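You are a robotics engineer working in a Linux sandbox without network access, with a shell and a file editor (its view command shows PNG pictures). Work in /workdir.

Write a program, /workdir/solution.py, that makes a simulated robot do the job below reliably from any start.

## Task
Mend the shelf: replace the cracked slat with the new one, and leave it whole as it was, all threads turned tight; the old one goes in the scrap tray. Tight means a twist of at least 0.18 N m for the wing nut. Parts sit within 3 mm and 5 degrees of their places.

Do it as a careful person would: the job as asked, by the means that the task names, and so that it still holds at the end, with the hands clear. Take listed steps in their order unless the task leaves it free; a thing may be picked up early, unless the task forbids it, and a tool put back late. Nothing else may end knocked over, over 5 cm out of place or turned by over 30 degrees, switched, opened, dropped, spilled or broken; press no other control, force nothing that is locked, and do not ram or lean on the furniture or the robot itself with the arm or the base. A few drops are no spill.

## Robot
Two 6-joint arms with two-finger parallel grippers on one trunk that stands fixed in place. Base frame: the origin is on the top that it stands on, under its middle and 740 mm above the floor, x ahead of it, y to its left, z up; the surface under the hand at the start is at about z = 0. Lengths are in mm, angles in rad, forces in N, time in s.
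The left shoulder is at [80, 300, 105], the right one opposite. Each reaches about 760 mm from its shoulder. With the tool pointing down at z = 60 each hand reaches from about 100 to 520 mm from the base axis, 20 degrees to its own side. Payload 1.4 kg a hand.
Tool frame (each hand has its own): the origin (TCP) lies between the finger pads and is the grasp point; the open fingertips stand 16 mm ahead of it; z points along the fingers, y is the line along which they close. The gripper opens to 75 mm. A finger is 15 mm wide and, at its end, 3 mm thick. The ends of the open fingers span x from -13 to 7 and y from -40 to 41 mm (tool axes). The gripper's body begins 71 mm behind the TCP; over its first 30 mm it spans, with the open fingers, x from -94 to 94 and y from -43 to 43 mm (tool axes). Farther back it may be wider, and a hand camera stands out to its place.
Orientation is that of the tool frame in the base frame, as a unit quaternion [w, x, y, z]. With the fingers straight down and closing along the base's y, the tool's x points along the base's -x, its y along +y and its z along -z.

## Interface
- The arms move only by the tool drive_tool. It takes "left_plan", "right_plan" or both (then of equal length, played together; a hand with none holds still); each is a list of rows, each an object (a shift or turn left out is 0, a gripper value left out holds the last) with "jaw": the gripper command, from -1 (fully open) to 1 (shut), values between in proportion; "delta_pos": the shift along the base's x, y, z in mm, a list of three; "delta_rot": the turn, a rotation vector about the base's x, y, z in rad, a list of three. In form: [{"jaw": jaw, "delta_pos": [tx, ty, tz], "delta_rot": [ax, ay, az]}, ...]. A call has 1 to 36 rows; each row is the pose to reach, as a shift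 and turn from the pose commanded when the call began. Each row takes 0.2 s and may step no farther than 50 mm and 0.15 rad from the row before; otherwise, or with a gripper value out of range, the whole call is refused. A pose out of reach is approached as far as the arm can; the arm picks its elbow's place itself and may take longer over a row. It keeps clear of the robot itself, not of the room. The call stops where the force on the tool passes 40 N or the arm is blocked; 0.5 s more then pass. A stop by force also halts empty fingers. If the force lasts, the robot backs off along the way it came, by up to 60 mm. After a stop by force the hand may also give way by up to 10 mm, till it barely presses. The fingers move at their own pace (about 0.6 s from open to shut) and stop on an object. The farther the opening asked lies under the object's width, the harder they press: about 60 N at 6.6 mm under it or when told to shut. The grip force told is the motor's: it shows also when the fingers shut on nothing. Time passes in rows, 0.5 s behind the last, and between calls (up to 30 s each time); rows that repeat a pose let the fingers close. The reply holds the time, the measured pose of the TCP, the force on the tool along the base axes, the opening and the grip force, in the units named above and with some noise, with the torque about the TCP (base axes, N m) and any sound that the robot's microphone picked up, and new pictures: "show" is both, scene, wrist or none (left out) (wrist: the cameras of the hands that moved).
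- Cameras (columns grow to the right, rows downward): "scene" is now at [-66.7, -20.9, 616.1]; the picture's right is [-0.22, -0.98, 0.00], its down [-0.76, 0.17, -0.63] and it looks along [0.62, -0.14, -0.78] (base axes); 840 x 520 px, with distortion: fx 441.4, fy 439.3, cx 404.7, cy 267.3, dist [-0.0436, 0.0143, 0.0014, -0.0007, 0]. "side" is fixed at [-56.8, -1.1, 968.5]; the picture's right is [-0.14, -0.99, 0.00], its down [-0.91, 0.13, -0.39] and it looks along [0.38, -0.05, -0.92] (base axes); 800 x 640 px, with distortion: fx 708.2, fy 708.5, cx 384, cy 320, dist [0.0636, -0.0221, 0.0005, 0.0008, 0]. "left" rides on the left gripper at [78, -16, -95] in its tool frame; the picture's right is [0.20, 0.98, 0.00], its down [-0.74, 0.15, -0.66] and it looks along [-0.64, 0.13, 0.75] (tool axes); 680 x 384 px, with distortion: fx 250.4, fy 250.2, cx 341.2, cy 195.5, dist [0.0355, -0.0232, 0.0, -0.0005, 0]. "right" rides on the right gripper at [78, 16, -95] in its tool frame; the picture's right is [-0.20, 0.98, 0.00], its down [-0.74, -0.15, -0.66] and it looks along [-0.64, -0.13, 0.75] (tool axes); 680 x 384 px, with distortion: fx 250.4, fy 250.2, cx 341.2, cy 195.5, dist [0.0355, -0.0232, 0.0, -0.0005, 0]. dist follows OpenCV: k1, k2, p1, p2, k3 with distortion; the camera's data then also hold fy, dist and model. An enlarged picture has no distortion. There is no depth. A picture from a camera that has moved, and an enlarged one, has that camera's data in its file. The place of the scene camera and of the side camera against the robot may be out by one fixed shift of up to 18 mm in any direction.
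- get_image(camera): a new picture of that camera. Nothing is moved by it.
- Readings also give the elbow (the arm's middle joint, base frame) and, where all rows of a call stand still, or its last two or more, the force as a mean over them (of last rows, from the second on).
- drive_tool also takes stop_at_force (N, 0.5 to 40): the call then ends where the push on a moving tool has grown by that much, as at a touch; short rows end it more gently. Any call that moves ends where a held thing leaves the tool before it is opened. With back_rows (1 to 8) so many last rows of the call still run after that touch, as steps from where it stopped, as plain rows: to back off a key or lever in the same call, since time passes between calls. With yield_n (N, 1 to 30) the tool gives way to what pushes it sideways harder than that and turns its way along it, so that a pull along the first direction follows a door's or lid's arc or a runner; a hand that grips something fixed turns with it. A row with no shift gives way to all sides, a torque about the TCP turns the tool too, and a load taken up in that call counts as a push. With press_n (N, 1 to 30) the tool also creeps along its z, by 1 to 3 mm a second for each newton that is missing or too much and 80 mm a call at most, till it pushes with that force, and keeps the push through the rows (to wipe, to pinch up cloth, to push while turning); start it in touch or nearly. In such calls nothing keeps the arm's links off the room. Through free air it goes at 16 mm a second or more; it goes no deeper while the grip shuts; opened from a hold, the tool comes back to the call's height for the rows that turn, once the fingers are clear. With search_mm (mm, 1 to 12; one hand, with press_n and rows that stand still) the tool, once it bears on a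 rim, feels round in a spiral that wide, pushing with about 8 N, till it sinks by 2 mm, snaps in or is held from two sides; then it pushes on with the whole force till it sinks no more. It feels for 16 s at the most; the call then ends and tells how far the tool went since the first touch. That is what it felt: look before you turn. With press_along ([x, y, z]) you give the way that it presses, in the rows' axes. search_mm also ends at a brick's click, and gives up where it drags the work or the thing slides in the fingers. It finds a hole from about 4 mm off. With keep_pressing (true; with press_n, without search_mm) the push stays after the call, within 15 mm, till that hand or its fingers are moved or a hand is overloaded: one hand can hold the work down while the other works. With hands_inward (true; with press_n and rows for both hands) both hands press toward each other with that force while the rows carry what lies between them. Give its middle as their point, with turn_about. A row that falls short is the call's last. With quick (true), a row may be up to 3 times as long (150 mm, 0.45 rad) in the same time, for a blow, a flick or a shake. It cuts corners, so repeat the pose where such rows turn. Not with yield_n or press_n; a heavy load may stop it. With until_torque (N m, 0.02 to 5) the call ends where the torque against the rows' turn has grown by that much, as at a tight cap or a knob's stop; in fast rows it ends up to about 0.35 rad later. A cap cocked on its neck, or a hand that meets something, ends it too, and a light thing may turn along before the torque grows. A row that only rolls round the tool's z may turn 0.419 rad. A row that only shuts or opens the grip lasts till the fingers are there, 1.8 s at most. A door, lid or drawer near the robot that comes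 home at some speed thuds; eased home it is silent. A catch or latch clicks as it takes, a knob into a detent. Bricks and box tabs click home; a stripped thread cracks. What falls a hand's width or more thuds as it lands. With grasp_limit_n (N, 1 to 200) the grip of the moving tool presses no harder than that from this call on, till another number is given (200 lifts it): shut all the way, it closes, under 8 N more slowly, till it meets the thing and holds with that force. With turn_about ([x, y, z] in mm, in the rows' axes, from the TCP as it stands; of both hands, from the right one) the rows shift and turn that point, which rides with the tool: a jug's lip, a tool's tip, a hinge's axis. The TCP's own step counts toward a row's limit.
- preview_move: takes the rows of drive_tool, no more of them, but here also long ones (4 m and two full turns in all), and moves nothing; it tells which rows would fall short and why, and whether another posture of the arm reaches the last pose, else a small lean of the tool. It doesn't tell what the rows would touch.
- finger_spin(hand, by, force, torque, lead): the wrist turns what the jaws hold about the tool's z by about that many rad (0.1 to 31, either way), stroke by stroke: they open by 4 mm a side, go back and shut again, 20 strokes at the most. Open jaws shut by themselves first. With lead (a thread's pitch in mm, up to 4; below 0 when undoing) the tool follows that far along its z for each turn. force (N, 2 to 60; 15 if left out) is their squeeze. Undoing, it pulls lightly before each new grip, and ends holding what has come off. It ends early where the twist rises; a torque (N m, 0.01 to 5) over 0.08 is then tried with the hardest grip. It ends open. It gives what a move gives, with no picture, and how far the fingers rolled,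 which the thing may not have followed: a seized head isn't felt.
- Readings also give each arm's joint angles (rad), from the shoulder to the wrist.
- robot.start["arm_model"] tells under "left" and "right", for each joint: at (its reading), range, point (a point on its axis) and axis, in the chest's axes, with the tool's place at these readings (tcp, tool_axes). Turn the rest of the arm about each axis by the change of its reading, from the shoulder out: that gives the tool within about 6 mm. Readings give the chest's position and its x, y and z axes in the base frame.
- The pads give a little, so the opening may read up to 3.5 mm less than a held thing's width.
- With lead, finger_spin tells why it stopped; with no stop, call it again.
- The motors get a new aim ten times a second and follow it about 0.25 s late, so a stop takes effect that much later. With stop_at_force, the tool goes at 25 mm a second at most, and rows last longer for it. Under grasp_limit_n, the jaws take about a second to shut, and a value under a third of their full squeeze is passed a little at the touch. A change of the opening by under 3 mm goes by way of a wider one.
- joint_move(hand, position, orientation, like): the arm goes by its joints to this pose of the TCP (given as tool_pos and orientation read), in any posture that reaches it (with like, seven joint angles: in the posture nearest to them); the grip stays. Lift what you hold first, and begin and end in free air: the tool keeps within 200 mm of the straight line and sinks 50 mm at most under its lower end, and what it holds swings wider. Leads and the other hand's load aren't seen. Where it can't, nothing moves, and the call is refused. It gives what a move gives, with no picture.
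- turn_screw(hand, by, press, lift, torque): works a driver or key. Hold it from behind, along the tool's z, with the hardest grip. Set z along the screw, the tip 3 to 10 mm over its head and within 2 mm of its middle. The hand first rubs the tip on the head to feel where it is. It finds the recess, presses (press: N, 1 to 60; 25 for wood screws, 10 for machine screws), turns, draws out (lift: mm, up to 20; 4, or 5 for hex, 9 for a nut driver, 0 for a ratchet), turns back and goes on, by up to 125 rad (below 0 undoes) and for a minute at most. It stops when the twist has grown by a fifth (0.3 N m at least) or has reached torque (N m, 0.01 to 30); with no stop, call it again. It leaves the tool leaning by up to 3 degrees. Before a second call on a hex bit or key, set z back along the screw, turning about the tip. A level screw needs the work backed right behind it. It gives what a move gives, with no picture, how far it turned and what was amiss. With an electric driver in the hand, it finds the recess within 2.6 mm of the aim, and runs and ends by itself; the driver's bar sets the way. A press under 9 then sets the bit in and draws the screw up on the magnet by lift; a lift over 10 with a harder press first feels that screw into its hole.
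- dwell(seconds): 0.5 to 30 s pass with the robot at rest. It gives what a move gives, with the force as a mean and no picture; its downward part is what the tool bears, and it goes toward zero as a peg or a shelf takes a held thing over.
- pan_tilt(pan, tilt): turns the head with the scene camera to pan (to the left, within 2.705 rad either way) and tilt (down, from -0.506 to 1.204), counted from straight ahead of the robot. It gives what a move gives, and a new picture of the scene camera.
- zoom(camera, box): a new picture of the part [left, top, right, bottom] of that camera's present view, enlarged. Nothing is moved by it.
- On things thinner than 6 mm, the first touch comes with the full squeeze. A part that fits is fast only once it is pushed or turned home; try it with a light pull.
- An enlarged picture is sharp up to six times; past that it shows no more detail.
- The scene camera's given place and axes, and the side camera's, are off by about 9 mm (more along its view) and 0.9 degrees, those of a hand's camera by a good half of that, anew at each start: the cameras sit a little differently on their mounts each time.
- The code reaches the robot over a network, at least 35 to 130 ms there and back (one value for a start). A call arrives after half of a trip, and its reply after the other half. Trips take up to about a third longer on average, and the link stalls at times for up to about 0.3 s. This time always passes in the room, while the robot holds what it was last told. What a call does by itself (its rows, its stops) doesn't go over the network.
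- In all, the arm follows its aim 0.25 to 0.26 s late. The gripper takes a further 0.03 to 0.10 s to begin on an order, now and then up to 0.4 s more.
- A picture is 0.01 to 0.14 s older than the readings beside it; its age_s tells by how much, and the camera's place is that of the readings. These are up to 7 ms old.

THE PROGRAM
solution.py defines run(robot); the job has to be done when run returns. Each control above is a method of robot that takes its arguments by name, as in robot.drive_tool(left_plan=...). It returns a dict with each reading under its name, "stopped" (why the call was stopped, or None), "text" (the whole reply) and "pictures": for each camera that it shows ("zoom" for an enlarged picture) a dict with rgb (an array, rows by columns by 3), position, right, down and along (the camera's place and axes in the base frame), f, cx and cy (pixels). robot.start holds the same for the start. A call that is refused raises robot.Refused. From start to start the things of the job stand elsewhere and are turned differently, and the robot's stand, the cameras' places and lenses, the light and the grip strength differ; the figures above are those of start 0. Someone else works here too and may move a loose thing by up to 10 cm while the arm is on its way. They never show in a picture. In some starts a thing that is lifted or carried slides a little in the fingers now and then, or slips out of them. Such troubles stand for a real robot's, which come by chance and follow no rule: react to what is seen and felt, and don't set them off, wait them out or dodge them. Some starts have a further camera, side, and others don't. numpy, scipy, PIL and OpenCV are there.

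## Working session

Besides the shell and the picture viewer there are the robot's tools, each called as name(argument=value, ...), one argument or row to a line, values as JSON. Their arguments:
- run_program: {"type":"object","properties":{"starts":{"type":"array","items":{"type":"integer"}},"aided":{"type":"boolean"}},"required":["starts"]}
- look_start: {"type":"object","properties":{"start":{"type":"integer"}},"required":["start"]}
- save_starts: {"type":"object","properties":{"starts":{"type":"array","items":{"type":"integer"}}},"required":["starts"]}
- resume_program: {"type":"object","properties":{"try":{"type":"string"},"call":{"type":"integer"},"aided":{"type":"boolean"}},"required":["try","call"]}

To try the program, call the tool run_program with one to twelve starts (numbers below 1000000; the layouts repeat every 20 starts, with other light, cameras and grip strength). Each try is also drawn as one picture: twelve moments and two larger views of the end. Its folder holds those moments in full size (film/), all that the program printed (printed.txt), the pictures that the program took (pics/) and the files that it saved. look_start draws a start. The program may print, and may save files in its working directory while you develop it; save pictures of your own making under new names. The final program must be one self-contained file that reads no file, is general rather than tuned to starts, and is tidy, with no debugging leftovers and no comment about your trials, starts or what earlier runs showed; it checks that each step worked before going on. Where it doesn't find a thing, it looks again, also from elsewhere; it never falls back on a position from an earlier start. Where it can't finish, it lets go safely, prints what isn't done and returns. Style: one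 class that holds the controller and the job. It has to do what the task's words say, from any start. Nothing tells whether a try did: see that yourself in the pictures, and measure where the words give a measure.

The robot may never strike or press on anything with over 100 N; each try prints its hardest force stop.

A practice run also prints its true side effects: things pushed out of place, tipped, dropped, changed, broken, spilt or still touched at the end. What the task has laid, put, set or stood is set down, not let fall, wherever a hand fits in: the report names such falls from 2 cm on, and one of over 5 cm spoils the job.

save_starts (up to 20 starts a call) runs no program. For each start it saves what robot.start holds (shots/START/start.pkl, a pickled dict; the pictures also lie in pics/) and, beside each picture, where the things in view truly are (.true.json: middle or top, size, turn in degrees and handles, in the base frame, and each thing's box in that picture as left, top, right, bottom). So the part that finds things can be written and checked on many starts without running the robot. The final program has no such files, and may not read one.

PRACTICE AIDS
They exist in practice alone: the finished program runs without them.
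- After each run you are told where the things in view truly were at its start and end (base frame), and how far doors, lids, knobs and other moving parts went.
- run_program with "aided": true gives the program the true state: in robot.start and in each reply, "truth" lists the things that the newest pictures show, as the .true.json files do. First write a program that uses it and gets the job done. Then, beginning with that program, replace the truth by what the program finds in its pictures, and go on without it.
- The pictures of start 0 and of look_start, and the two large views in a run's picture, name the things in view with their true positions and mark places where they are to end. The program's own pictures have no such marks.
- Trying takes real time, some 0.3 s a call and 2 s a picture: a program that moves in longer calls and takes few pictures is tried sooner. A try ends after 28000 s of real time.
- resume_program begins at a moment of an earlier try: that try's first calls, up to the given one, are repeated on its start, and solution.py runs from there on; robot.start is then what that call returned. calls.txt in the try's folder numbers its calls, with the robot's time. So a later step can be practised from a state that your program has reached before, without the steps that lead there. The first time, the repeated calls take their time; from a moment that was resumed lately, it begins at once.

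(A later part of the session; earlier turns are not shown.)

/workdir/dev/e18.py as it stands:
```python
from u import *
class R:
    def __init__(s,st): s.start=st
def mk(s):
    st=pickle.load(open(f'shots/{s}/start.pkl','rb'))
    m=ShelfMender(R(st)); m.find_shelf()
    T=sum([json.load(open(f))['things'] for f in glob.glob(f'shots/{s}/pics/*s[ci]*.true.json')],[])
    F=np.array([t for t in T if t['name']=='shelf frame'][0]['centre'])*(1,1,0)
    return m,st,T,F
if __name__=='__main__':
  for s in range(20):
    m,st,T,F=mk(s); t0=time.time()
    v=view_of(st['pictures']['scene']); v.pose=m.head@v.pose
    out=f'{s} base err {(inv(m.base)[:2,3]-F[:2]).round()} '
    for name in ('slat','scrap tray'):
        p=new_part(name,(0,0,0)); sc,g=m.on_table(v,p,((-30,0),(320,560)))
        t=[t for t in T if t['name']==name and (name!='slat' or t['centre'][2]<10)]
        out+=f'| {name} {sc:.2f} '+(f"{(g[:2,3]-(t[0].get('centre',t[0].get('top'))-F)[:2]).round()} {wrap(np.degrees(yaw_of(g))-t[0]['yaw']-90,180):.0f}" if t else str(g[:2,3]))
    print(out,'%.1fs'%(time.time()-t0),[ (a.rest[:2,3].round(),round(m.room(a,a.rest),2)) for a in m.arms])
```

```bash
cd /workdir && cat src/e_nut.py src/f_job.py; cat dev/x_long.py; cat dev/build.sh; cat dev/ed.py
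```

```text
    # ------------------------------------------------------------ turning the wing nuts

    def plan_turning(self, nut):
        """The arm, lean and range of the hand's yaw for work on a nut on its stud."""
        yaws, plans = np.radians(np.arange(-115, 116, 5)), []
        for arm, lean in product(self.arms, LEANS):
            points = [apply(nut.home, (0, 0, z)) for z in (6, 28)]
            usable = [yaw for yaw in yaws if all(self.room(arm, hand_at(point, yaw, lean)) > LEAST_ROOM for point in points)]
            if len(usable) > 12:
                span = usable[-1] - usable[0]
                cost = lean + 3 * max(0, 1.9 - span) - 0.1 * span
                plans.append(SimpleNamespace(cost=cost, arm=arm, lean=lean, middle=usable[0] + span / 2, span=span))
        if not plans:
            raise Setback("a wing nut is out of reach")
        return min(plans, key=lambda plan: plan.cost)

    def see_nut(self, arm, nut):
        """Tells whether a nut sits squarely on its stud; notes how high, and how its wings stand."""
        seat = np.r_[nut.home[:2, 3], np.clip(nut.pose[2, 3], COLLAR_Z, THREAD_Z)]
        view, others = self.look(arm, seat + (0, 0, 8), 2.2), self.bystanders([nut])
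        near = product((0, -2.5, 2.5), np.radians([0, 20, -20, 40, -40, 60, -60, 80, -80]), (0.4, 1.2))
        for rise, turn, play in chain(near, product([0], np.radians([0, 30, -30, 60, -60, 90]), [2.5])):
            guess = pose(seat + (0, 0, rise), rot_z(yaw_of(nut.pose) + turn))
            fit = fit_shape(view, NUT, guess, others, spread((play, play, max(0.8, play - 0.5)), (0.3, 0.3, 8)), play > 2)
            if fit.share > nut.sure:
                nut.pose = fit.pose
                return True
        return False

    def on_stud(self, nut, plan):
        """Looks from above whether a nut is on its stud; if it is not, finds where it is."""
        for yaw in plan.middle + plan.span * np.array([0, 0.3]):
            if norm(nut.pose[:2, 3] - nut.home[:2, 3]) > 15:
                break
            self.engage(plan.arm)
            self.travel(plan.arm, hand_at(apply(nut.home, (0, 0, 40)), yaw, plan.lean), gap=WING_GAP)
            if self.see_nut(plan.arm, nut):
                return True
            self.search(nut)
        return False

    @staticmethod
    def screwing(nut, tool, angle, pitch=PITCH):
        """Tool poses that turn about the nut's axis and follow its thread."""
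        axis, angles = pose(nut.pose[:3, 3]), np.linspace(0, angle, int(abs(angle) / 0.13) + 2)[1:]
        return [axis @ pose((0, 0, pitch * a / (2 * np.pi)), rot_z(a)) @ inv(axis) @ tool for a in angles]

    def grip_on_stud(self, nut, plan, way):
        """Grips a nut, by its hub or its wings, for the longest stroke that way.  Returns that stroke."""
        arm, first, wings = plan.arm, plan.middle - way * plan.span / 2, None
        for _ in range(4):
            if wings is None or abs(wrap(yaw_of(nut.pose) - wings)) > 0.1:
                wings = yaw_of(nut.pose)
                lost, hold = min(((max((way * (wings + hold.yaw - first) + 0.1) % (2 * np.pi) - 0.1, 0), hold)
                                  for hold in HUB_HOLDS + WING_HOLDS), key=lambda option: option[0])
            elif norm(apply(self.tool(arm), (0, 0, PAD)) - nut.pose[:3, 3] - hold.point) < 3:
                break
            start = hand_at(nut.pose[:3, 3] + hold.point, first + way * lost, plan.lean)
            self.settle(arm, self.screwing(nut, self.aimed(arm), self.turn_between(arm, self.aimed(arm), start), 0) + [start])
            arm.aim = self.reading(arm)
            if not self.see_nut(arm, nut):
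                raise Setback("the wing nut does not show on its stud")
        self.grasp(arm, nut, hold.width)
        return way * (plan.span - lost)

    def twist(self, arm, angle, **options):
        return self.send(arm, self.path(arm, self.screwing(arm.held, self.tool(arm), angle)), **options)

    def release_nut(self, arm):
        arm.held = None
        self.send(arm, [arm.aim] * 3, gap=WING_GAP)

    def work_nut(self, nut, plan, way, turn):
        """Grips a nut and turns it, stroke after stroke.  Tells whether a turn ended the work, or the nut left its stud."""
        for _ in range(ATTEMPTS):
            if not self.on_stud(nut, plan):
                return False
            try:
                for _ in range(45):
                    if turn(self.grip_on_stud(nut, plan, way)):
                        return True
                    self.release_nut(plan.arm)
                break
            except Setback as setback:
                print(f"Looking again: {setback}.")
                self.release_nut(plan.arm)
        raise Setback("a wing nut does not turn as it should")

    def unscrew(self, nut, plan):
        """Turns a nut until it comes off, as a rule in the hand."""
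        strokes = []

        def turn(stroke):
            self.twist(plan.arm, stroke)
            strokes.append(stroke)
            height = max(nut.pose[2, 3], COLLAR_Z + PITCH * sum(strokes) / (2 * np.pi))
            return height > THREAD_Z - 0.3 and self.lifts(plan.arm, 9)

        self.work_nut(nut, plan, 1, turn)

    def start_nut(self, nut, plan):
        """Sets a nut on its stud and turns it under a light push until the thread holds it."""
        arm, grip = plan.arm, self.plan_return(nut, nut.pose)
        self.pick(nut, grip)
        self.hoist(arm)
        goal = pose((*nut.home[:2, 3], THREAD_Z), rot_z(plan.middle + plan.span / 2 - grip.hold.yaw))
        for size in (4, 5, 6, 7):
            self.check_grip(arm)
            self.carry(arm, goal)
            self.check_grip(arm)
            self.reach(arm, raised(goal, 4.5) @ inv(arm.grip), 1.2)
            self.ease(arm, [raised(goal, -5) @ inv(arm.grip)])
            self.jiggle(arm, nudged(raised(goal, -5), 0.8 * self.drift(arm, goal)), size)
            self.ease(arm, self.screwing(nut, raised(self.tool(arm), -5), -plan.span))
            if not self.lifts(arm, 9):
                return self.release_nut(arm)
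        raise Setback("the wing nut does not take the thread")

    def tighten(self, nut, plan):
        """Runs a nut down, then turns it by small steps until the twist is well over what is asked."""
        arm, running, stops = plan.arm, [0.1], []

        def turn(stroke):
            if stops and stops[-1] < COLLAR_Z + 2.5:
                return self.draw_tight(arm, stroke, np.median(running) + 2 * TIGHT)
            if "torque" in (self.twist(arm, stroke, until_torque=0.25) or ""):
                stops.append(nut.pose[2, 3])
            else:
                running.append(self.torque(arm))
            return len(stops) > 4

        if not self.work_nut(nut, plan, -1, turn):
            raise Setback("the wing nut came off its stud")
        self.release_nut(arm)
        if not self.on_stud(nut, plan) or nut.pose[2, 3] > COLLAR_Z + 1.8 or len(stops) > 4:
            raise Setback("the wing nut binds before it is down")

    def draw_tight(self, arm, stroke, torque):
        """Tells whether the held nut withstood that torque within the stroke."""
        for _ in range(int(abs(stroke) / 0.05)):
            self.send(arm, self.path(arm, self.screwing(arm.held, self.aimed(arm), -0.05)) * 3)
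            if self.torque(arm) > torque:
                self.send(arm, self.path(arm, [self.tool(arm)]))
                return True
        return False

    # ------------------------------------------------------------ the job

    def find_shelf(self):
        """Finds the shelf in an overview, and from then on reckons in its frame."""
        marks = self.landmarks()
        for view in chain([view_of(self.robot.start["pictures"]["scene"])], self.overviews()):
            score, guess = find_flat(view, marks, (135, 185, 36), ((380, 0), (300, 500)), np.radians(np.arange(-30, 31, 5)), [])
            moved = [body(mark.shape, guess @ mark.pose) for mark in marks]
            fit = best_fit(view, moved, [], guess[:3, 3], spread(12, 2), True)
            if score > 0.5 and fit.share > 0.35:
                break
        else:
            raise Setback("the shelf is not to be found")
        shelf = nudged(guess, fit.step)
        self.head, self.base = inv(shelf), inv(pose(shelf[:3, 3] * (1, 1, 0), rot_z(yaw_of(shelf))))
        self.fixtures = [sized_body(LEAFLET, pose((BACK_X + 105, 0, 0))), sized_body(POST, self.base)]
        for arm in self.arms:
            self.fixtures.append(sized_body(MOUNT, self.base @ pose(arm.foot * (1, 1, 0))))
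            arm.aim = arm.last_look = self.reading(arm)
            foot, side = apply(self.base, arm.foot), np.sign(arm.foot[1])
            bearing = side * np.arcsin(np.clip((390 - side * foot[1]) / 280, 0, 0.9))
            arm.rest = hand_at(foot * (1, 1, 0) + rot_z(bearing) @ (280, 0, 125), bearing, 0.15)

    def find_cracked_slat(self):
        """Finds the slat with a crack in the views of one hand or, failing that, of both."""
        shares = np.zeros(len(self.slats))
        for arm in sorted(self.arms, key=lambda a: norm(apply(self.base, a.foot))):
            self.engage(arm)
            for view in arm.views:
                shares += [crack_share(view, slat, self.scenery([slat]) + view.hand) for slat in self.slats]
            second, first = np.sort(shares)[-2:]
            if first > 0.01 + 2 * second:
                self.old_slat = self.slats[shares.argmax()]
                self.old_slat.shape, self.old_slat.name = OLD_SLAT, "cracked slat"
                return
        raise Setback("no slat shows a crack")

    def find_loose(self, name, home):
        part = new_part(name, home)
        self.search(part)
        self.parts.append(part)
        return part

    def survey(self):
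        """Finds all things, plans the work on the nuts, and books room on the table for the long parts."""
        self.find_shelf()
        self.withdraw()
        self.find_cracked_slat()
        self.tray = self.find_loose("scrap tray", (0, 0, 0))
        self.new_slat = self.find_loose("slat", self.old_slat.home[:3, 3])
        self.slats = [self.new_slat if slat is self.old_slat else slat for slat in self.slats]
        for nut in self.nuts:
            nut.plan = self.plan_turning(nut)
        self.scrap = berth(self.tray, pose((0, 0, TRAY_Z)), rim=self.tray.size[2] + 6, slack=45)
        self.bookings = [sized_body(SLAT, self.goal_of(self.plan_stage(self.old_slat, self.scrap)[1]), part=self.old_slat)]
        for batten in self.battens[::-1]:
            self.bookings += [sized_body(BATTEN, spot, part=batten) for spot in islice(self.parking(batten), 1)]

    def take_apart(self):
        """Takes off the nuts, collars and battens, as far as they are on, and parks them on the table."""
        for part in self.nuts + self.collars + self.battens:
            if not part.trapped:
                if part.shape is NUT:
                    self.unscrew(part, part.plan)
                self.set_aside(part)

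    def scrap_old_slat(self):
        if not self.lies_in(self.old_slat, self.scrap):
            self.bring(self.old_slat, self.scrap)

    def fish_out(self):
        """Takes out one slat after another until what has fallen between them can be picked up."""
        for part in self.nuts + self.collars:
            places = [part.pose]
            while part.trapped:
                try:
                    self.search(part, places if any(slat.seated for slat in self.slats) else None)
                    self.set_aside(part)
                    part.trapped = False
                except Setback:
                    seated = [slat for slat in self.slats if slat.seated]
                    if not seated:
                        raise
                    slat = min(seated, key=lambda s: norm(s.pose[:3, 3] - part.pose[:3, 3]))
                    self.set_aside(slat)
                    places = [part.pose, slat.home]

    def seat(self, part, rim):
        if not part.seated:
            self.bring(part, berth(self.frame, part.home, rim, slack=9, snug=True))
            part.pose, part.seated = part.home, True

    def put_in_slats(self):
        for slat in self.slats:
            self.seat(slat, RAIL_Z)

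    def put_back_battens_and_collars(self):
        for part in self.battens[::-1] + self.collars[::-1]:
            self.seat(part, STUD_Z)

    def fasten(self, nut):
        """Screws a nut on tight; whenever that goes wrong, it is taken off and laid aside for a new start."""
        for _ in range(ATTEMPTS):
            self.set_aside(nut)
            try:
                self.start_nut(nut, nut.plan)
                return self.tighten(nut, nut.plan)
            except Setback as setback:
                print(f"Starting again: {setback}.")
                self.empty_hand()
                self.search(nut)
                self.unscrew(nut, nut.plan)
        raise Setback("a wing nut does not go on")

    def fasten_nuts(self):
        for nut in self.nuts[::-1]:
            self.fasten(nut)

    def mend(self):
        """Does the steps in turn.  If a part falls between the slats, the shelf is opened again to get it out."""
        steps = [("finding the things", self.survey),
                 ("taking off the wing nuts, collars and battens", self.take_apart),
                 ("laying the cracked slat in the scrap tray", self.scrap_old_slat),
                 ("picking up what fell into the frame", self.fish_out),
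                 ("putting in the new slat", self.put_in_slats),
                 ("putting back the battens and collars", self.put_back_battens_and_collars),
                 ("tightening the wing nuts", self.fasten_nuts),
                 ("taking the hands clear", self.withdraw)]
        done, reopenings = 0, 3
        while done < len(steps):
            try:
                steps[done][1]()
                done += 1
            except (Setback, self.robot.Refused) as reason:
                for part in self.nuts + self.collars:
                    part.trapped = (np.abs(part.pose[:2, 3]) < (80, 140)).all()
                if not (reopenings and any(part.trapped for part in self.parts)):
                    print(f"Stopped: {reason}.  Not done: {'; '.join(name for name, _ in steps[done:])}.")
                    return self.stand_down()
                print(f"Opening the shelf: {reason}.")
                done, reopenings = 1, reopenings - 1
        return print("The shelf is mended.")

    def stand_down(self):
        try:
            self.empty_hand()
            self.withdraw()
        except (Setback, self.robot.Refused) as reason:
            print(f"The hands are not clear: {reason}.")


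def run(robot):
    ShelfMender(robot).mend()

class Enough(Exception): pass


class Dropper(Debug):
    armed = False

    def send(self, arm, aims, gap=None, **o):
        if self.readings['time'] > self.limit: raise Enough
        if self.armed and arm.held is not None:
            self.armed = False
            k = self.rng.integers(1, len(aims) + 1) if self.where == 'hoist' else self.rng.integers(1, max(3, min(12, len(aims) - 9)))
            super().send(arm, aims[:k])
            part, arm.held = arm.held, None
            self.say('!! DROP', self.where, part.name, self.about(part))
            super().send(arm, (aims[k:] + [aims[-1]] * 2)[:2] if self.rng.random() < 0.6 else [arm.aim] * 2, gap=self.opening(arm) + 6)
            arm.held = part
            return super().send(arm, [arm.aim] * 3, gap=0)
        return super().send(arm, aims, gap, **o)

    def pick(self, part, plan):
        self.where = None
        super().pick(part, plan)
        if not part.small and self.drops < 2 and self.rng.random() < (0.95, 0.5)[self.drops]:
            self.where = 'hoist' if self.rng.random() < (0.5 if part.pose[2, 3] > 22 else 0.15) else 'carry'

    def maybe(self, where):
        if self.where == where:
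            self.armed, self.drops = True, self.drops + 1

    def hoist(self, arm):
        self.maybe('hoist'); super().hoist(arm)

    def carry(self, arm, goal):
        self.maybe('carry'); super().carry(arm, goal)

    def checkpoint(self, k):
        self.drops = 0; super().checkpoint(k)

    def put_back_battens_and_collars(self):
        for part in self.battens[::-1]: self.seat(part, STUD_Z)
        raise Enough


def run(robot):
    m = Dropper(robot)
    m.rng, m.drops, m.where, m.limit = np.random.default_rng(int(abs(sum(robot.start['left_tool_pos'])) * 100)), 0, None, 2300
    try: m.mend()
    except Enough: print('enough')
#!/bin/bash
# build.sh [debug-file]: concatenates src into core.py (final) and solution.py (with debug tail if given)
cd /workdir; cat src/[a-z]_*.py > core.py; cat core.py "$@" > solution.py; python3 -m py_compile solution.py
def sub(p, a, b):
    p='/workdir/src/'+p if '/' not in p else p
    s=open(p).read(); assert s.count(a)==1,(p,a,s.count(a)); open(p,'w').write(s.replace(a,b))
def span(p, a, b, new):
    p='/workdir/src/'+p if '/' not in p else p
    s=open(p).read(); i=s.index(a); j=s.index(b,i) if b else len(s); open(p,'w').write(s[:i]+new+s[j:])
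A,B,C,D,E,F='a_geom.py b_ctrl.py c_look.py d_handle.py e_nut.py f_job.py'.split()
```

```bash
cd /workdir && cat dev/dbg.py dev/e58.py dev/e32.py; ls runs | tail -14
```

```text
import pickle, time
np.set_printoptions(suppress=True, precision=1, linewidth=200)
DEG = np.array([1, 1, 1, 57.3, 57.3, 57.3])
SHAPES = ('FRAME', 'SLAT', 'OLD_SLAT', 'BATTEN', 'COLLAR', 'NUT', 'TRAY', 'TABLE')
FITS = []
_best_fit = best_fit


def best_fit(*a):
    FITS.append(_best_fit(*a))
    return FITS[-1]


def fits():
    s = ' '.join('%.2f/%d' % (f.share, f.count) for f in (FITS if len(FITS) < 4 else sorted(FITS, key=lambda f: -f.share)[:3]))
    FITS.clear()
    return s


def show(T):
    return '[%.1f %.1f %.1f y%.1f t%.1f]' % (*T[:3, 3], np.degrees(yaw_of(T)), np.degrees(tilt_of(T)))


class Tap:
    def __init__(self, robot, outer):
        self.__dict__.update(r=robot, o=outer, calls=0, start=robot.start, Refused=robot.Refused)

    def __getattr__(self, k):
        def f(**kw):
            self.calls += 1
            r = getattr(self.r, k)(**kw)
            if 'truth' in r: self.o.readings['truth'] = r['truth']
            if r.get('pictures'): self.o.raw = list(r['pictures'].values())[0]
            odd = [l for l in r['text'].split('\n') if 'sound' in l or 'heard' in l or 'short' in l or (k == 'drive_tool' and not l.startswith(('time', 'left_', 'right_', 'chest', 'head', 'left joints', 'right joints', 'stopped', 'truth')))]
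            if r.get('stopped') or odd: self.o.say('!!', k, r.get('stopped'), odd)
            return r
        return f


def traced(name, after=None, top=False):
    def f(self, *a, **k):
        if top and self.depth == 0:
            self.op += 1
            if self.op < self.skip: return
            self.checkpoint(self.op)
        self.depth += 1
        if after is None: self.say('>', name, *[x.name for x in a if hasattr(x, 'name')])
        try:
            r = getattr(ShelfMender, name)(self, *a, **k)
            if after: self.say('<', name, getattr(r, 'name', r), after(self, *a, **k))
        except Setback as e:
            if not hasattr(e, 'told'): self.say('!! SETBACK in', name, e, '(gap %.1f)' % self.opening(self.working)); e.told = 1
            raise
        finally:
            self.depth -= 1
        return r
    return f


def heldinfo(s, arm, *a, **k):
    return '%s gap %.1f F %s Tz %.2f' % (s.about(arm.held) if arm.held else '', s.opening(arm), np.array(s.readings[arm.name + '_ft_force']), s.torque(arm))


class Debug(ShelfMender):
    n = depth = op = skip = 0
    save = True

    def __init__(self, robot):
        super().__init__(Tap(robot, self))
        f = [t for t in robot.start.get('truth', []) if t['name'] == 'shelf frame']
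        self.F0 = np.array(f[0]['centre']) * (1, 1, 0) if f else np.zeros(3)

    def say(self, *a):
        with open('log.txt', 'a') as f: print('%d %ds' % (self.robot.calls, self.readings['time']) + ' ' * self.depth, *a, file=f)

    def truth(self, name, near):
        T = self.readings.get('truth') or []
        c = [(np.r_[(np.array(t['centre']) - self.F0)[:2], t['foot_top_z'][0]], t['yaw'] + 90, t['tilt']) for t in T if name in t['name'] and 'centre' in t and 'tilt' in t]
        return '%s y%d t%d' % min(c, key=lambda a: norm(a[0] - near)) if c else ''

    def about(self, part):
        return show(part.pose) + ' true ' + self.truth(part.name, part.pose[:3, 3])

    def hand_picture(self, *a):
        v = super().hand_picture(*a)
        self.n += 1
        v.n = self.n
        self.view = v
        return v

    def dump(self, v, tag):
        if not self.save: return
        ps = self.parts + ([tag] if hasattr(tag, 'name') and all(tag is not p for p in self.parts) else [])
        if hasattr(tag, 'name'): tag = [p is tag for p in ps].index(True)
        parts = [([k for k in SHAPES if globals()[k] is p.shape][0], p.pose, p.seated) for p in ps]
        d = dict(v.__dict__, rgb=cv2.imencode('.png', self.raw['rgb'])[1], parts=parts, hands=[(self.tool(a), self.opening(a)) for a in self.arms], truth=self.readings.get('truth'), F0=self.F0,
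                 readings=[self.reading(a) for a in self.arms], tag=tag, base=self.base, hand=None)
        pickle.dump(d, open(f'v{v.n:03d}.pkl', 'wb'))

    def look(self, arm, point=None, enlarged=1.0):
        before = self.tool(arm); fits()
        v = super().look(arm, point, enlarged)
        self.say(f'  look v{v.n} {arm.name[0]} x{enlarged} {v.placed}', fits(), step_between(before, self.tool(arm)) * DEG)
        self.dump(v, 'look')
        return v

    def locate(self, arm, part, *a, **k):
        r = super().locate(arm, part, *a, **k)
        self.say(f'  fit v{self.n} {part.name} {r}', fits(), self.about(part))
        self.dump(self.view, part)
        return r

    def choose_pose(self, v, part, guesses, prior):
        r = super().choose_pose(v, part, guesses, prior)
        self.say(f'  choose v{v.n} {part.name} {r}', fits(), 'guess', show(guesses[0]), self.about(part))
        self.dump(v, part)
        return r

    def on_table(self, *a):
        r = super().on_table(*a)
        self.say('  on_table %.2f' % r[0], show(r[1]))
        return r

    def see_nut(self, arm, nut):
        r = super().see_nut(arm, nut)
        self.say(f'  nut v{self.n} {r}', fits(), self.about(nut))
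        self.dump(self.view, nut)
        return r

    def calibrate_camera(self, arm):
        fits()
        r = super().calibrate_camera(arm)
        self.say(f'  cal v{self.n} {r}', fits(), arm.mount[:3, 3])
        self.view.pose = self.tool(arm) @ arm.mount
        self.dump(self.view, 'cal')
        return r

    reach = traced('reach', lambda s, arm, t, *a, **k: step_between(t, s.tool(arm)) * DEG)
    ease = traced('ease', lambda s, arm, t: str(step_between(t[-1], s.tool(arm)) * DEG) + heldinfo(s, arm))
    twist = traced('twist', lambda s, arm, angle, **k: '%d ' % np.degrees(angle) + heldinfo(s, arm))
    for _n in ('grasp', 'jiggle', 'hoist', 'lifts', 'draw_tight', 'carry'):
        locals()[_n] = traced(_n, heldinfo)
    for _n in ('pick', 'place', 'prepare', 'start_nut', 'tighten', 'search', 'empty_hand', 'plan_righting', 'fish_out'):
        locals()[_n] = traced(_n)
    for _n in ('survey', 'unscrew', 'set_aside', 'scrap_old_slat', 'seat', 'fasten'):
        locals()[_n] = traced(_n, top=True)

    def checkpoint(self, k):
        """state at step k, for resume_program at call self.robot.calls"""
        shapes = {id(globals()[n]): n for n in SHAPES}
        for a in self.arms: a.views = []

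        class P(pickle.Pickler):
            def persistent_id(s, o): return shapes.get(id(o))
        with open(f'cp{k:02d}_call{self.robot.calls}.pkl', 'wb') as f:
            P(f).dump(dict({a: b for a, b in self.__dict__.items() if a not in ('robot', 'view', 'raw')}, _calls=self.robot.calls))
        self.say('== checkpoint', k)

    @classmethod
    def restore(cls, robot, blob):
        import io

        class U(pickle.Unpickler):
            def persistent_load(s, n): return globals()[n]
        self = cls.__new__(cls)
        self.__dict__.update(U(io.BytesIO(blob)).load())
        self.robot = Tap(robot, self)
        self.robot.calls = self._calls
        self.skip, self.op = self.op, 0
        self.readings.update({k: v for k, v in robot.start.items() if k != 'pictures'})
        return self


def run(robot):
    Debug(robot).mend()
from e32 import *
import io,core
def cp(run,k):
    class U(pickle.Unpickler):
        def persistent_load(s,n): return getattr(core,n)
    m=ShelfMender.__new__(ShelfMender); m.__dict__.update(U(open(glob.glob(f'runs/{run}/cp{k:02d}*')[0],'rb')).load()); return m
if __name__=='__main__':
  for run in ('014_start52','015_start81','015_start92','015_start80'):
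    k=max(int(f.split('/cp')[1][:2]) for f in glob.glob(f'runs/{run}/cp*')); m=cp(run,k)
    for nut in m.nuts:
        p=nut.plan; print(run,p.arm.name,np.degrees([p.lean,p.middle,p.span]))
        for y in (-.5,.5):
            T=hand_at(apply(nut.home,(0,0,14)),p.middle+y*p.span,p.lean); r=m.reading_for(p.arm,T); print('   ',np.degrees(m.posture(p.arm,r).angles),round(m.room(p.arm,T),2), (inv(m.base)@r)[:3,3])
  print(np.degrees(p.arm.limits).T)
"""offline: spot functions on saved views"""
from e18 import *
def state(run,n,s):
    m,st,T,F=mk(s); v=loadv(f'runs/{run}/v{n:03d}*'); m.base=v.base
    names=dict(SLAT='slat',OLD_SLAT='slat',BATTEN='batten',COLLAR='collar',NUT='wing nut',TRAY='scrap tray')
    m.parts+=[new_part(names[b.name],(0,-33,20) if b.name=='SLAT' else (0,0,0)) for b in v.bodies[11:]]
    for p,b in zip(m.parts,v.bodies[1:]): p.pose,p.seated,p.shape=b.pose,b.seated,b.shape
    for a,(Tt,g),r in zip(m.arms,v.hands,v.readings): a.T,a.g,a.r=Tt,g,r
    m.tool=lambda a:a.T; m.opening=lambda a:a.g; m.reading=lambda a:a.r
    return m,v
if __name__=='__main__':
  for run,s,full,z,k,pl in (('011_start0',0,199,205,6,(-241.5,-28.5,16)),('011_start9',9,86,92,9,(94.4,0,70))):
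    m,v=state(run,full,s); vz=loadv(f'runs/{run}/v{z:03d}*'); m.hand_picture=lambda *a:vz; p=m.parts[k]; t=time.time()
    print(m.spot_small(m.arms[0],v,p,pose(pl)),p.name,p.pose[:3,3],np.degrees(tilt_of(p.pose)),time.time()-t)
  for run,s,n,k in (('011_start1',1,146,1),('011_start1',1,145,1),('011_start6',6,158,10),('011_start11',11,146,4),('011_start0',0,138,11),('011_start14',14,174,11)):
    m,v=state(run,n,s); p=m.parts[k]; t=time.time(); print(p.pose[:3,3],end=' ')
    print(m.spot_long(v,p,p.pose),p.name,p.pose[:3,3],np.degrees(tilt_of(p.pose)),time.time()-t)
015_start92
015_start99
016_start20
016_start21
016_start22
016_start23
016_start24
016_start28
016_start29
016_start31
016_start36
016_start45
016_start54
016_start58
```

```bash
cd /workdir && for r in 016_start45 016_start58; do echo == $r; cat runs/$r/printed.txt | tail -14; grep -n '!!' runs/$r/log.txt | cut -c1-170 | tail -22; done
```

```text
== 016_start45
Looking again: the batten slipped out of the fingers.
Looking again: the batten slipped out of the fingers.
Looking again: the batten is not where it was.
Looking again: the batten is not where it was.
Looking again: the batten is not where it was.
Looking again: the batten is not where it was.
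Looking again: the batten is not where it was.
Looking again: the batten is not where it was.
Stopped: the batten cannot be laid aside.  Not done: taking off the wing nuts, collars and battens; laying the cracked slat in the scrap tray; picking up what fell into the frame; putting in the new slat; putting back the battens and collars; tightening the wing nuts; taking the hands clear.
292:306 830s    !! DROP hoist batten [-94.6 -1.8 53.8 y-0.0 t0.7] true [-95.  -1.  53.] y0 t1
293:308 833s    !! SETBACK in hoist the batten slipped out of the fingers (gap 0.1)
312:323 868s    !! DROP carry batten [-93.1 -20.4 85.4 y0.5 t0.5] true [-93. -21.  84.] y0 t1
313:325 871s    !! SETBACK in carry the batten slipped out of the fingers (gap 0.2)
417:392 1123s   !! SETBACK in pick the batten is not where it was (gap 42.6)
427:398 1168s   !! SETBACK in pick the batten is not where it was (gap 42.5)
441:406 1199s   !! SETBACK in pick the batten is not where it was (gap 42.9)
455:414 1230s   !! SETBACK in pick the batten is not where it was (gap 42.8)
473:424 1269s   !! SETBACK in pick the batten is not where it was (gap 42.7)
491:434 1306s   !! SETBACK in pick the batten is not where it was (gap 42.8)
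498:438 1318s  !! SETBACK in set_aside the batten cannot be laid aside (gap 74.8)
== 016_start58
Looking again: the batten slipped out of the fingers.
Looking again: the batten slipped out of the fingers.
Looking again: the batten is not where it was.
Looking again: the batten is not where it was.
Looking again: the fingers missed the batten.
Looking again: the batten is not where it was.
Looking again: the batten is not where it was.
Looking again: the batten is not where it was.
Looking again: the fingers missed the batten.
Stopped: the batten cannot be laid aside.  Not done: taking off the wing nuts, collars and battens; laying the cracked slat in the scrap tray; picking up what fell into the frame; putting in the new slat; putting back the battens and collars; tightening the wing nuts; taking the hands clear.
352:380 899s    !! DROP carry batten [-240.5 0.6 78.6 y-0.3 t1.1] true [-242.    1.   74.] y0 t1
353:382 901s    !! SETBACK in carry the batten slipped out of the fingers (gap 0.0)
376:399 945s    !! DROP carry batten [-123.8 2.0 83.3 y-0.4 t0.3] true [-123.    2.   79.] y0 t1
377:401 947s    !! SETBACK in carry the batten slipped out of the fingers (gap 0.0)
449:445 1116s   !! SETBACK in pick the batten is not where it was (gap 43.1)
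466:456 1161s   !! SETBACK in pick the batten is not where it was (gap 43.0)
550:512 1374s    !! SETBACK in grasp the fingers missed the batten (gap 13.1)
586:538 1481s   !! SETBACK in pick the batten is not where it was (gap 42.9)
595:544 1498s   !! SETBACK in pick the batten is not where it was (gap 42.8)
637:569 1583s   !! SETBACK in pick the batten is not where it was (gap 43.0)
706:613 1770s    !! SETBACK in grasp the fingers missed the batten (gap 13.2)
769:650 1914s  !! SETBACK in set_aside the batten cannot be laid aside (gap 74.8)
```

```bash
cd /workdir && sed -n 310,430p runs/016_start45/log.txt | cut -c1-190
```

```text
322 866s      fit v104 batten True 0.75/104 0.72/101 0.71/100 [-95.7 -2.2 78.2 y0.4 t1.4] true [-96.  -3.  75.] y0 t2
322 866s    < hoist None [-95.7 -2.2 78.2 y0.4 t1.4] true [-96.  -3.  75.] y0 t2 gap 27.3 F [-0.4 -0.9 -3.2] Tz -0.01
323 868s    !! DROP carry batten [-93.1 -20.4 85.4 y0.5 t0.5] true [-93. -21.  84.] y0 t1
325 871s    !! SETBACK in carry the batten slipped out of the fingers (gap 0.2)
325 871s   > empty_hand
327 876s   > search batten
329 882s     look v105 r x1.0 True 0.63/386 [-1.2  0.2  0.5  0.  -0.1 -0.1]
329 882s     on_table 0.69 [-49.1 -48.4 0.0 y-5.7 t0.0]
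329 882s     choose v105 batten False 0.08/10 0.63/32 0.63/32 guess [-49.1 -48.4 0.0 y-5.7 t0.0] [-93.2 -21.3 85.4 y0.3 t0.5] true [-93. -22.  38.] y1 t9
329 882s     choose v105 batten False 0.53/87 0.52/86 0.37/43 guess [-93.1 -20.4 32.0 y0.5 t0.0] [-93.2 -21.3 85.4 y0.3 t0.5] true [-93. -22.  38.] y1 t9
331 889s     look v106 r x1.0 True 0.57/372 [-0.3  0.6  0.1  0.1  0.   0.1]
331 889s     on_table 0.62 [-53.1 71.6 0.0 y-5.7 t0.0]
331 889s     choose v106 batten False 0.04/12 0.27/8 0.27/8 guess [-53.1 71.6 0.0 y-5.7 t0.0] [-93.2 -21.3 85.4 y0.3 t0.5] true [-93. -22.  38.] y1 t9
331 889s     choose v106 batten False 0.33/30 0.29/65 0.23/34 guess [-93.1 -20.4 32.0 y0.5 t0.0] [-93.2 -21.3 85.4 y0.3 t0.5] true [-93. -22.  38.] y1 t9
333 896s     look v107 r x1.0 True 0.69/344 [ 0.2  0.  -0.2 -0.   0.1  0. ]
333 896s     on_table 0.54 [-73.1 107.6 0.0 y12.3 t0.0]
333 896s     choose v107 batten False 0.11/8 0.19/5 0.21/5 guess [-73.1 107.6 0.0 y12.3 t0.0] [-93.2 -21.3 85.4 y0.3 t0.5] true [-93. -22.  38.] y1 t9
333 896s     choose v107 batten False 0.40/28 0.38/31 0.26/13 guess [-93.1 -20.4 32.0 y0.5 t0.0] [-93.2 -21.3 85.4 y0.3 t0.5] true [-93. -22.  38.] y1 t9
336 907s     on_table 0.19 [-230.0 -432.0 0.0 y18.3 t0.0]
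337 907s     on_table 0.59 [-50.0 -40.0 0.0 y-5.7 t0.0]
339 918s     look v108 r x1.0 True 0.57/441 [ 0.  -0.6  0.3 -0.1 -0.1 -0.1]
339 918s     on_table 0.68 [-58.0 -48.0 0.0 y-5.7 t0.0]
339 918s     choose v108 batten False 0.67/30 0.67/30 guess [-58.0 -48.0 0.0 y-5.7 t0.0] [-93.2 -21.3 85.4 y0.3 t0.5] true [-93. -22.  38.] y1 t9
339 918s     choose v108 batten False 0.49/106 0.49/106 0.05/8 guess [-50.0 -40.0 32.0 y-5.7 t0.0] [-93.2 -21.3 85.4 y0.3 t0.5] true [-93. -22.  38.] y1 t9
341 925s     look v109 r x1.0 True 0.56/415 [ 0.1  0.5 -0.2  0.1  0.  -0. ]
341 925s     on_table 0.54 [62.0 84.0 0.0 y-83.7 t0.0]
341 925s     choose v109 batten False 0.19/8 0.20/10 guess [62.0 84.0 0.0 y-83.7 t0.0] [-93.2 -21.3 85.4 y0.3 t0.5] true [-93. -22.  38.] y1 t9
341 925s     choose v109 batten False 0.29/48 0.25/24 0.24/25 guess [-50.0 -40.0 32.0 y-5.7 t0.0] [-93.2 -21.3 85.4 y0.3 t0.5] true [-93. -22.  38.] y1 t9
343 932s     look v110 r x1.0 True 0.66/394 [-0.1 -0.6 -0.  -0.   0.   0. ]
343 932s     on_table 0.64 [26.0 72.0 0.0 y84.3 t0.0]
343 932s     choose v110 batten False 0.12/4 0.14/8 guess [26.0 72.0 0.0 y84.3 t0.0] [-93.2 -21.3 85.4 y0.3 t0.5] true [-93. -22.  38.] y1 t9
343 932s     choose v110 batten False 0.26/46 0.23/26 0.11/15 guess [-50.0 -40.0 32.0 y-5.7 t0.0] [-93.2 -21.3 85.4 y0.3 t0.5] true [-93. -22.  38.] y1 t9
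344 932s     on_table 0.57 [14.0 324.0 0.0 y-89.7 t0.0]
348 953s     look v111 l x1.0 True 0.65/274 [ 0.1  0.6 -0.2  0.1  0.   0. ]
348 953s     on_table 0.49 [14.0 320.0 0.0 y-89.7 t0.0]
348 953s     choose v111 batten False 0.47/41 0.30/33 0.10/8 guess [14.0 324.0 28.4 y-89.7 t34.4] [-93.2 -21.3 85.4 y0.3 t0.5] true [-93. -22.  38.] y1 t9
350 959s     look v112 l x1.0 True 0.54/431 [-0.   0.5  0.2 -0.  -0.  -0. ]
350 959s     on_table 0.48 [50.0 128.0 0.0 y-83.7 t0.0]
350 959s     choose v112 batten False 0.42/36 0.38/35 0.23/38 guess [14.0 324.0 28.4 y-89.7 t34.4] [-93.2 -21.3 85.4 y0.3 t0.5] true [-93. -22.  38.] y1 t9
352 966s     look v113 l x1.0 True 0.87/88 [-0.4 -0.5 -0.2 -0.   0.  -0.1]
352 966s     on_table 0.33 [10.0 332.0 0.0 y-89.7 t0.0]
352 966s     choose v113 batten False 0.39/39 0.39/35 0.37/38 guess [14.0 324.0 28.4 y-89.7 t34.4] [-93.2 -21.3 85.4 y0.3 t0.5] true [-93. -22.  38.] y1 t9
353 966s     on_table 0.75 [122.0 -8.0 0.0 y0.3 t0.0]
356 981s     look v114 r x1.0 True 0.80/395 [-0.   0.3  0.5 -0.   0.  -0. ]
356 981s     on_table 0.07 [58.0 -28.0 0.0 y0.3 t0.0]
356 981s     choose v114 batten False 0.89/32 0.83/19 0.54/105 guess [122.0 -8.0 6.0 y0.3 t31.3] [-93.2 -21.3 85.4 y0.3 t0.5] true [-93. -22.  38.] y1 t9
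358 988s     look v115 r x1.0 True 0.55/385 [-0.3  0.1 -0.2  0.1  0.1 -0. ]
358 988s     on_table 0.57 [-58.0 84.0 0.0 y84.3 t0.0]
358 988s     choose v115 batten False 0.01/2 0.06/7 guess [-58.0 84.0 0.0 y84.3 t0.0] [-93.2 -21.3 85.4 y0.3 t0.5] true [-93. -22.  38.] y1 t9
358 988s     choose v115 batten False 0.98/40 0.98/40 0.33/50 guess [122.0 -8.0 6.0 y0.3 t31.3] [-93.2 -21.3 85.4 y0.3 t0.5] true [-93. -22.  38.] y1 t9
361 999s     look v116 r x1.0 True 0.68/443 [ 0.3  0.1 -0.1 -0.2 -0.1  0.1]
361 999s     on_table 0.51 [-118.0 -64.0 0.0 y6.3 t0.0]
361 999s     choose v116 batten False 0.81/59 0.80/57 guess [-118.0 -64.0 0.0 y6.3 t0.0] [-93.2 -21.3 85.4 y0.3 t0.5] true [-93. -22.  38.] y1 t9
361 999s     choose v116 batten False 0.73/16 0.57/45 0.55/44 guess [122.0 -8.0 6.0 y0.3 t31.3] [-93.2 -21.3 85.4 y0.3 t0.5] true [-93. -22.  38.] y1 t9
363 1007s     look v117 r x1.0 True 0.64/315 [-0.3 -0.2  0.   0.1 -0.2 -0.1]
363 1007s     on_table 0.73 [-4.0 68.0 0.0 y-11.7 t0.0]
363 1007s     choose v117 batten False 0.11/14 0.14/15 guess [-4.0 68.0 0.0 y-11.7 t0.0] [-93.2 -21.3 85.4 y0.3 t0.5] true [-93. -22.  38.] y1 t9
363 1007s     choose v117 batten False 0.34/59 0.22/25 0.10/12 guess [-160.0 0.0 -0.0 y0.0 t0.0] [-93.2 -21.3 85.4 y0.3 t0.5] true [-93. -22.  38.] y1 t9
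365 1014s     look v118 r x1.0 True 0.66/447 [-0.1 -0.3 -0.1  0.   0.1 -0.1]
365 1014s     on_table 0.70 [-36.0 88.0 0.0 y-5.7 t0.0]
365 1014s     choose v118 batten False 0.31/18 0.32/19 guess [-36.0 88.0 0.0 y-5.7 t0.0] [-93.2 -21.3 85.4 y0.3 t0.5] true [-93. -22.  38.] y1 t9
365 1014s     choose v118 batten False 0.17/37 0.10/10 0.01/1 guess [-160.0 0.0 -0.0 y0.0 t0.0] [-93.2 -21.3 85.4 y0.3 t0.5] true [-93. -22.  38.] y1 t9
367 1021s     look v119 r x1.0 True 0.61/323 [ 0.3 -0.1 -0.2 -0.   0.1  0. ]
367 1021s     on_table 0.62 [-60.0 88.0 0.0 y0.3 t0.0]
367 1021s     choose v119 batten False 0.18/4 0.17/4 guess [-60.0 88.0 0.0 y0.3 t0.0] [-93.2 -21.3 85.4 y0.3 t0.5] true [-93. -22.  38.] y1 t9
367 1021s     choose v119 batten False 0.27/27 0.13/14 0.00/0 guess [-160.0 0.0 -0.0 y0.0 t0.0] [-93.2 -21.3 85.4 y0.3 t0.5] true [-93. -22.  38.] y1 t9
369 1031s     look v120 r x1.0 True 0.79/513 [ 0.4 -0.1  0.5 -0.  -0.1  0. ]
369 1031s     on_table 0.45 [-74.0 -52.0 0.0 y-5.7 t0.0]
369 1031s     choose v120 batten False 0.87/141 0.75/61 0.17/15 guess [30.0 0.0 32.0 y0.0 t0.0] [-93.2 -21.3 85.4 y0.3 t0.5] true [-93. -22.  38.] y1 t9
371 1038s     look v121 r x1.0 True 0.69/424 [-0.4  0.4 -0.   0.1  0.1 -0. ]
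371 1038s     on_table 0.60 [-106.0 104.0 0.0 y0.3 t0.0]
371 1038s     choose v121 batten False 0.54/18 0.54/18 guess [-106.0 104.0 0.0 y0.3 t0.0] [-93.2 -21.3 85.4 y0.3 t0.5] true [-93. -22.  38.] y1 t9
371 1038s     choose v121 batten False 0.94/177 0.17/10 0.11/12 guess [30.0 0.0 32.0 y0.0 t0.0] [-93.2 -21.3 85.4 y0.3 t0.5] true [-93. -22.  38.] y1 t9
373 1048s     look v122 r x1.0 True 0.78/416 [ 0.8 -0.3 -0.5 -0.2 -0.1  0.1]
373 1048s     on_table 0.49 [-110.0 -64.0 0.0 y6.3 t0.0]
373 1048s     choose v122 batten False 0.96/122 0.42/36 0.41/27 guess [30.0 0.0 32.0 y0.0 t0.0] [-93.2 -21.3 85.4 y0.3 t0.5] true [-93. -22.  38.] y1 t9
375 1056s     look v123 r x1.0 True 0.58/333 [-1.1 -0.1 -0.1  0.1  0.2 -0. ]
375 1056s     on_table 0.57 [-28.0 -34.0 0.0 y-11.7 t0.0]
375 1056s     choose v123 batten False 0.38/17 0.33/15 guess [-28.0 -34.0 0.0 y-11.7 t0.0] [-93.2 -21.3 85.4 y0.3 t0.5] true [-93. -22.  38.] y1 t9
375 1056s     choose v123 batten False 0.50/77 0.17/25 0.00/0 guess [-160.0 -170.0 3.8 y0.0 t20.0] [-93.2 -21.3 85.4 y0.3 t0.5] true [-93. -22.  38.] y1 t9
377 1063s     look v124 r x1.0 True 0.63/309 [-0.2  0.2  0.1  0.  -0.   0.1]
377 1063s     on_table 0.42 [-40.0 2.0 0.0 y-5.7 t0.0]
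377 1063s     choose v124 batten False 0.41/61 0.10/10 0.03/3 guess [-160.0 -170.0 3.8 y0.0 t20.0] [-93.2 -21.3 85.4 y0.3 t0.5] true [-93. -22.  38.] y1 t9
380 1074s     look v125 r x1.0 True 0.70/291 [ 0.4 -0.8 -0.  -0.2  0.1 -0.1]
380 1074s     on_table 0.52 [-44.0 -46.0 0.0 y-11.7 t0.0]
380 1074s     choose v125 batten False 0.69/29 0.72/30 guess [-44.0 -46.0 0.0 y-11.7 t0.0] [-93.2 -21.3 85.4 y0.3 t0.5] true [-93. -22.  38.] y1 t9
380 1074s     choose v125 batten False 0.89/75 0.04/3 0.00/0 guess [-160.0 -170.0 3.8 y0.0 t20.0] [-93.2 -21.3 85.4 y0.3 t0.5] true [-93. -22.  38.] y1 t9
382 1081s     look v126 r x1.0 True 0.64/420 [ 0.4  0.3  0.5  0.1 -0.1 -0. ]
382 1081s     on_table 0.21 [34.0 -50.0 0.0 y12.3 t0.0]
382 1081s     choose v126 batten False 0.48/85 0.39/67 0.08/24 guess [30.0 -170.0 30.1 y0.0 t10.0] [-93.2 -21.3 85.4 y0.3 t0.5] true [-93. -22.  38.] y1 t9
384 1088s     look v127 r x1.0 True 0.64/355 [-0.2  0.7 -0.2  0.   0.   0.1]
384 1088s     on_table 0.56 [74.0 -130.0 0.0 y-89.7 t0.0]
384 1088s     choose v127 batten False 0.18/6 0.19/11 guess [74.0 -130.0 0.0 y-89.7 t0.0] [-93.2 -21.3 85.4 y0.3 t0.5] true [-93. -22.  38.] y1 t9
384 1088s     choose v127 batten False 0.38/63 0.32/32 0.19/34 guess [30.0 -170.0 30.1 y0.0 t10.0] [-93.2 -21.3 85.4 y0.3 t0.5] true [-93. -22.  38.] y1 t9
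386 1098s     look v128 r x1.0 True 0.86/245 [ 0.1  0.1 -0.4 -0.   0.  -0. ]
386 1098s     on_table 0.36 [-114.0 -42.0 0.0 y6.3 t0.0]
386 1098s     choose v128 batten False 0.70/32 0.06/9 0.05/2 guess [30.0 -170.0 30.1 y0.0 t10.0] [-93.2 -21.3 85.4 y0.3 t0.5] true [-93. -22.  38.] y1 t9
388 1105s     look v129 r x1.0 True 0.62/282 [-0.1 -0.2  0.5 -0.1 -0.1  0. ]
388 1105s     on_table 0.48 [-44.0 -22.0 0.0 y-11.7 t0.0]
388 1105s     choose v129 batten True 0.59/93 0.31/56 0.00/0 guess [-160.0 170.0 -0.0 y0.0 t0.0] [-65.2 -30.4 32.4 y-8.9 t2.9] true [-93. -22.  38.] y1 t9
390 1112s     look v130 r x1.0 True 0.66/492 [-0.2  0.3  0.2  0.1  0.   0.1]
390 1112s     on_table 0.71 [-57.2 -50.4 0.0 y-5.7 t0.0]
390 1112s     choose v130 batten False 0.76/34 0.73/33 guess [-57.2 -50.4 0.0 y-5.7 t0.0] [-93.2 -21.3 85.4 y0.3 t0.5] true [-93. -22.  38.] y1 t9
390 1112s     choose v130 batten True 0.60/82 0.50/95 0.47/94 guess [-65.2 -30.4 37.0 y-8.9 t26.0] [-75.1 -24.2 32.7 y-6.3 t2.6] true [-93. -22.  38.] y1 t9
390 1112s   > pick batten
392 1123s     look v131 r x1.0 True 0.57/487 [ 1.  -0.5 -0.6 -0.1  0.1 -0.2]
392 1123s     fit v131 batten False 0.00/0 0.11/13 [-75.1 -24.2 32.7 y-6.3 t2.6] true [-93. -22.  38.] y1 t9
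392 1123s   !! SETBACK in pick the batten is not where it was (gap 42.6)
392 1123s   > empty_hand
394 1128s   > search batten
396 1134s     look v132 r x1.0 True 0.73/514 [-0.9  0.2  0.6  0.  -0.1  0.1]
396 1134s     on_table 0.67 [-55.1 -48.2 0.0 y-6.3 t0.0]
396 1134s     choose v132 batten False 0.66/30 0.66/30 guess [-55.1 -48.2 0.0 y-6.3 t0.0] [-75.1 -24.2 32.7 y-6.3 t2.6] true [-93. -22.  38.] y1 t9
396 1134s     choose v132 batten True 0.62/83 0.57/89 0.57/89 guess [-75.1 -24.2 32.0 y-6.3 t0.0] [-74.0 -23.6 32.9 y-6.9 t2.9] true [-93. -22.  38.] y1 t9
396 1134s   > pick batten
398 1168s     look v133 r x1.0 True 0.57/472 [ 0.7  0.7 -0.4 -0.   0.1 -0. ]
398 1168s     fit v133 batten False 0.16/16 0.10/8 0.10/7 [-74.0 -23.6 32.9 y-6.9 t2.9] true [-93. -22.  38.] y1 t9
398 1168s   !! SETBACK in pick the batten is not where it was (gap 42.5)
398 1168s   > empty_hand
400 1174s   > search batten
402 1178s     look v134 r x1.0 True 0.55/336 [-0.6 -0.8 -0.2 -0.   0.   0. ]
```

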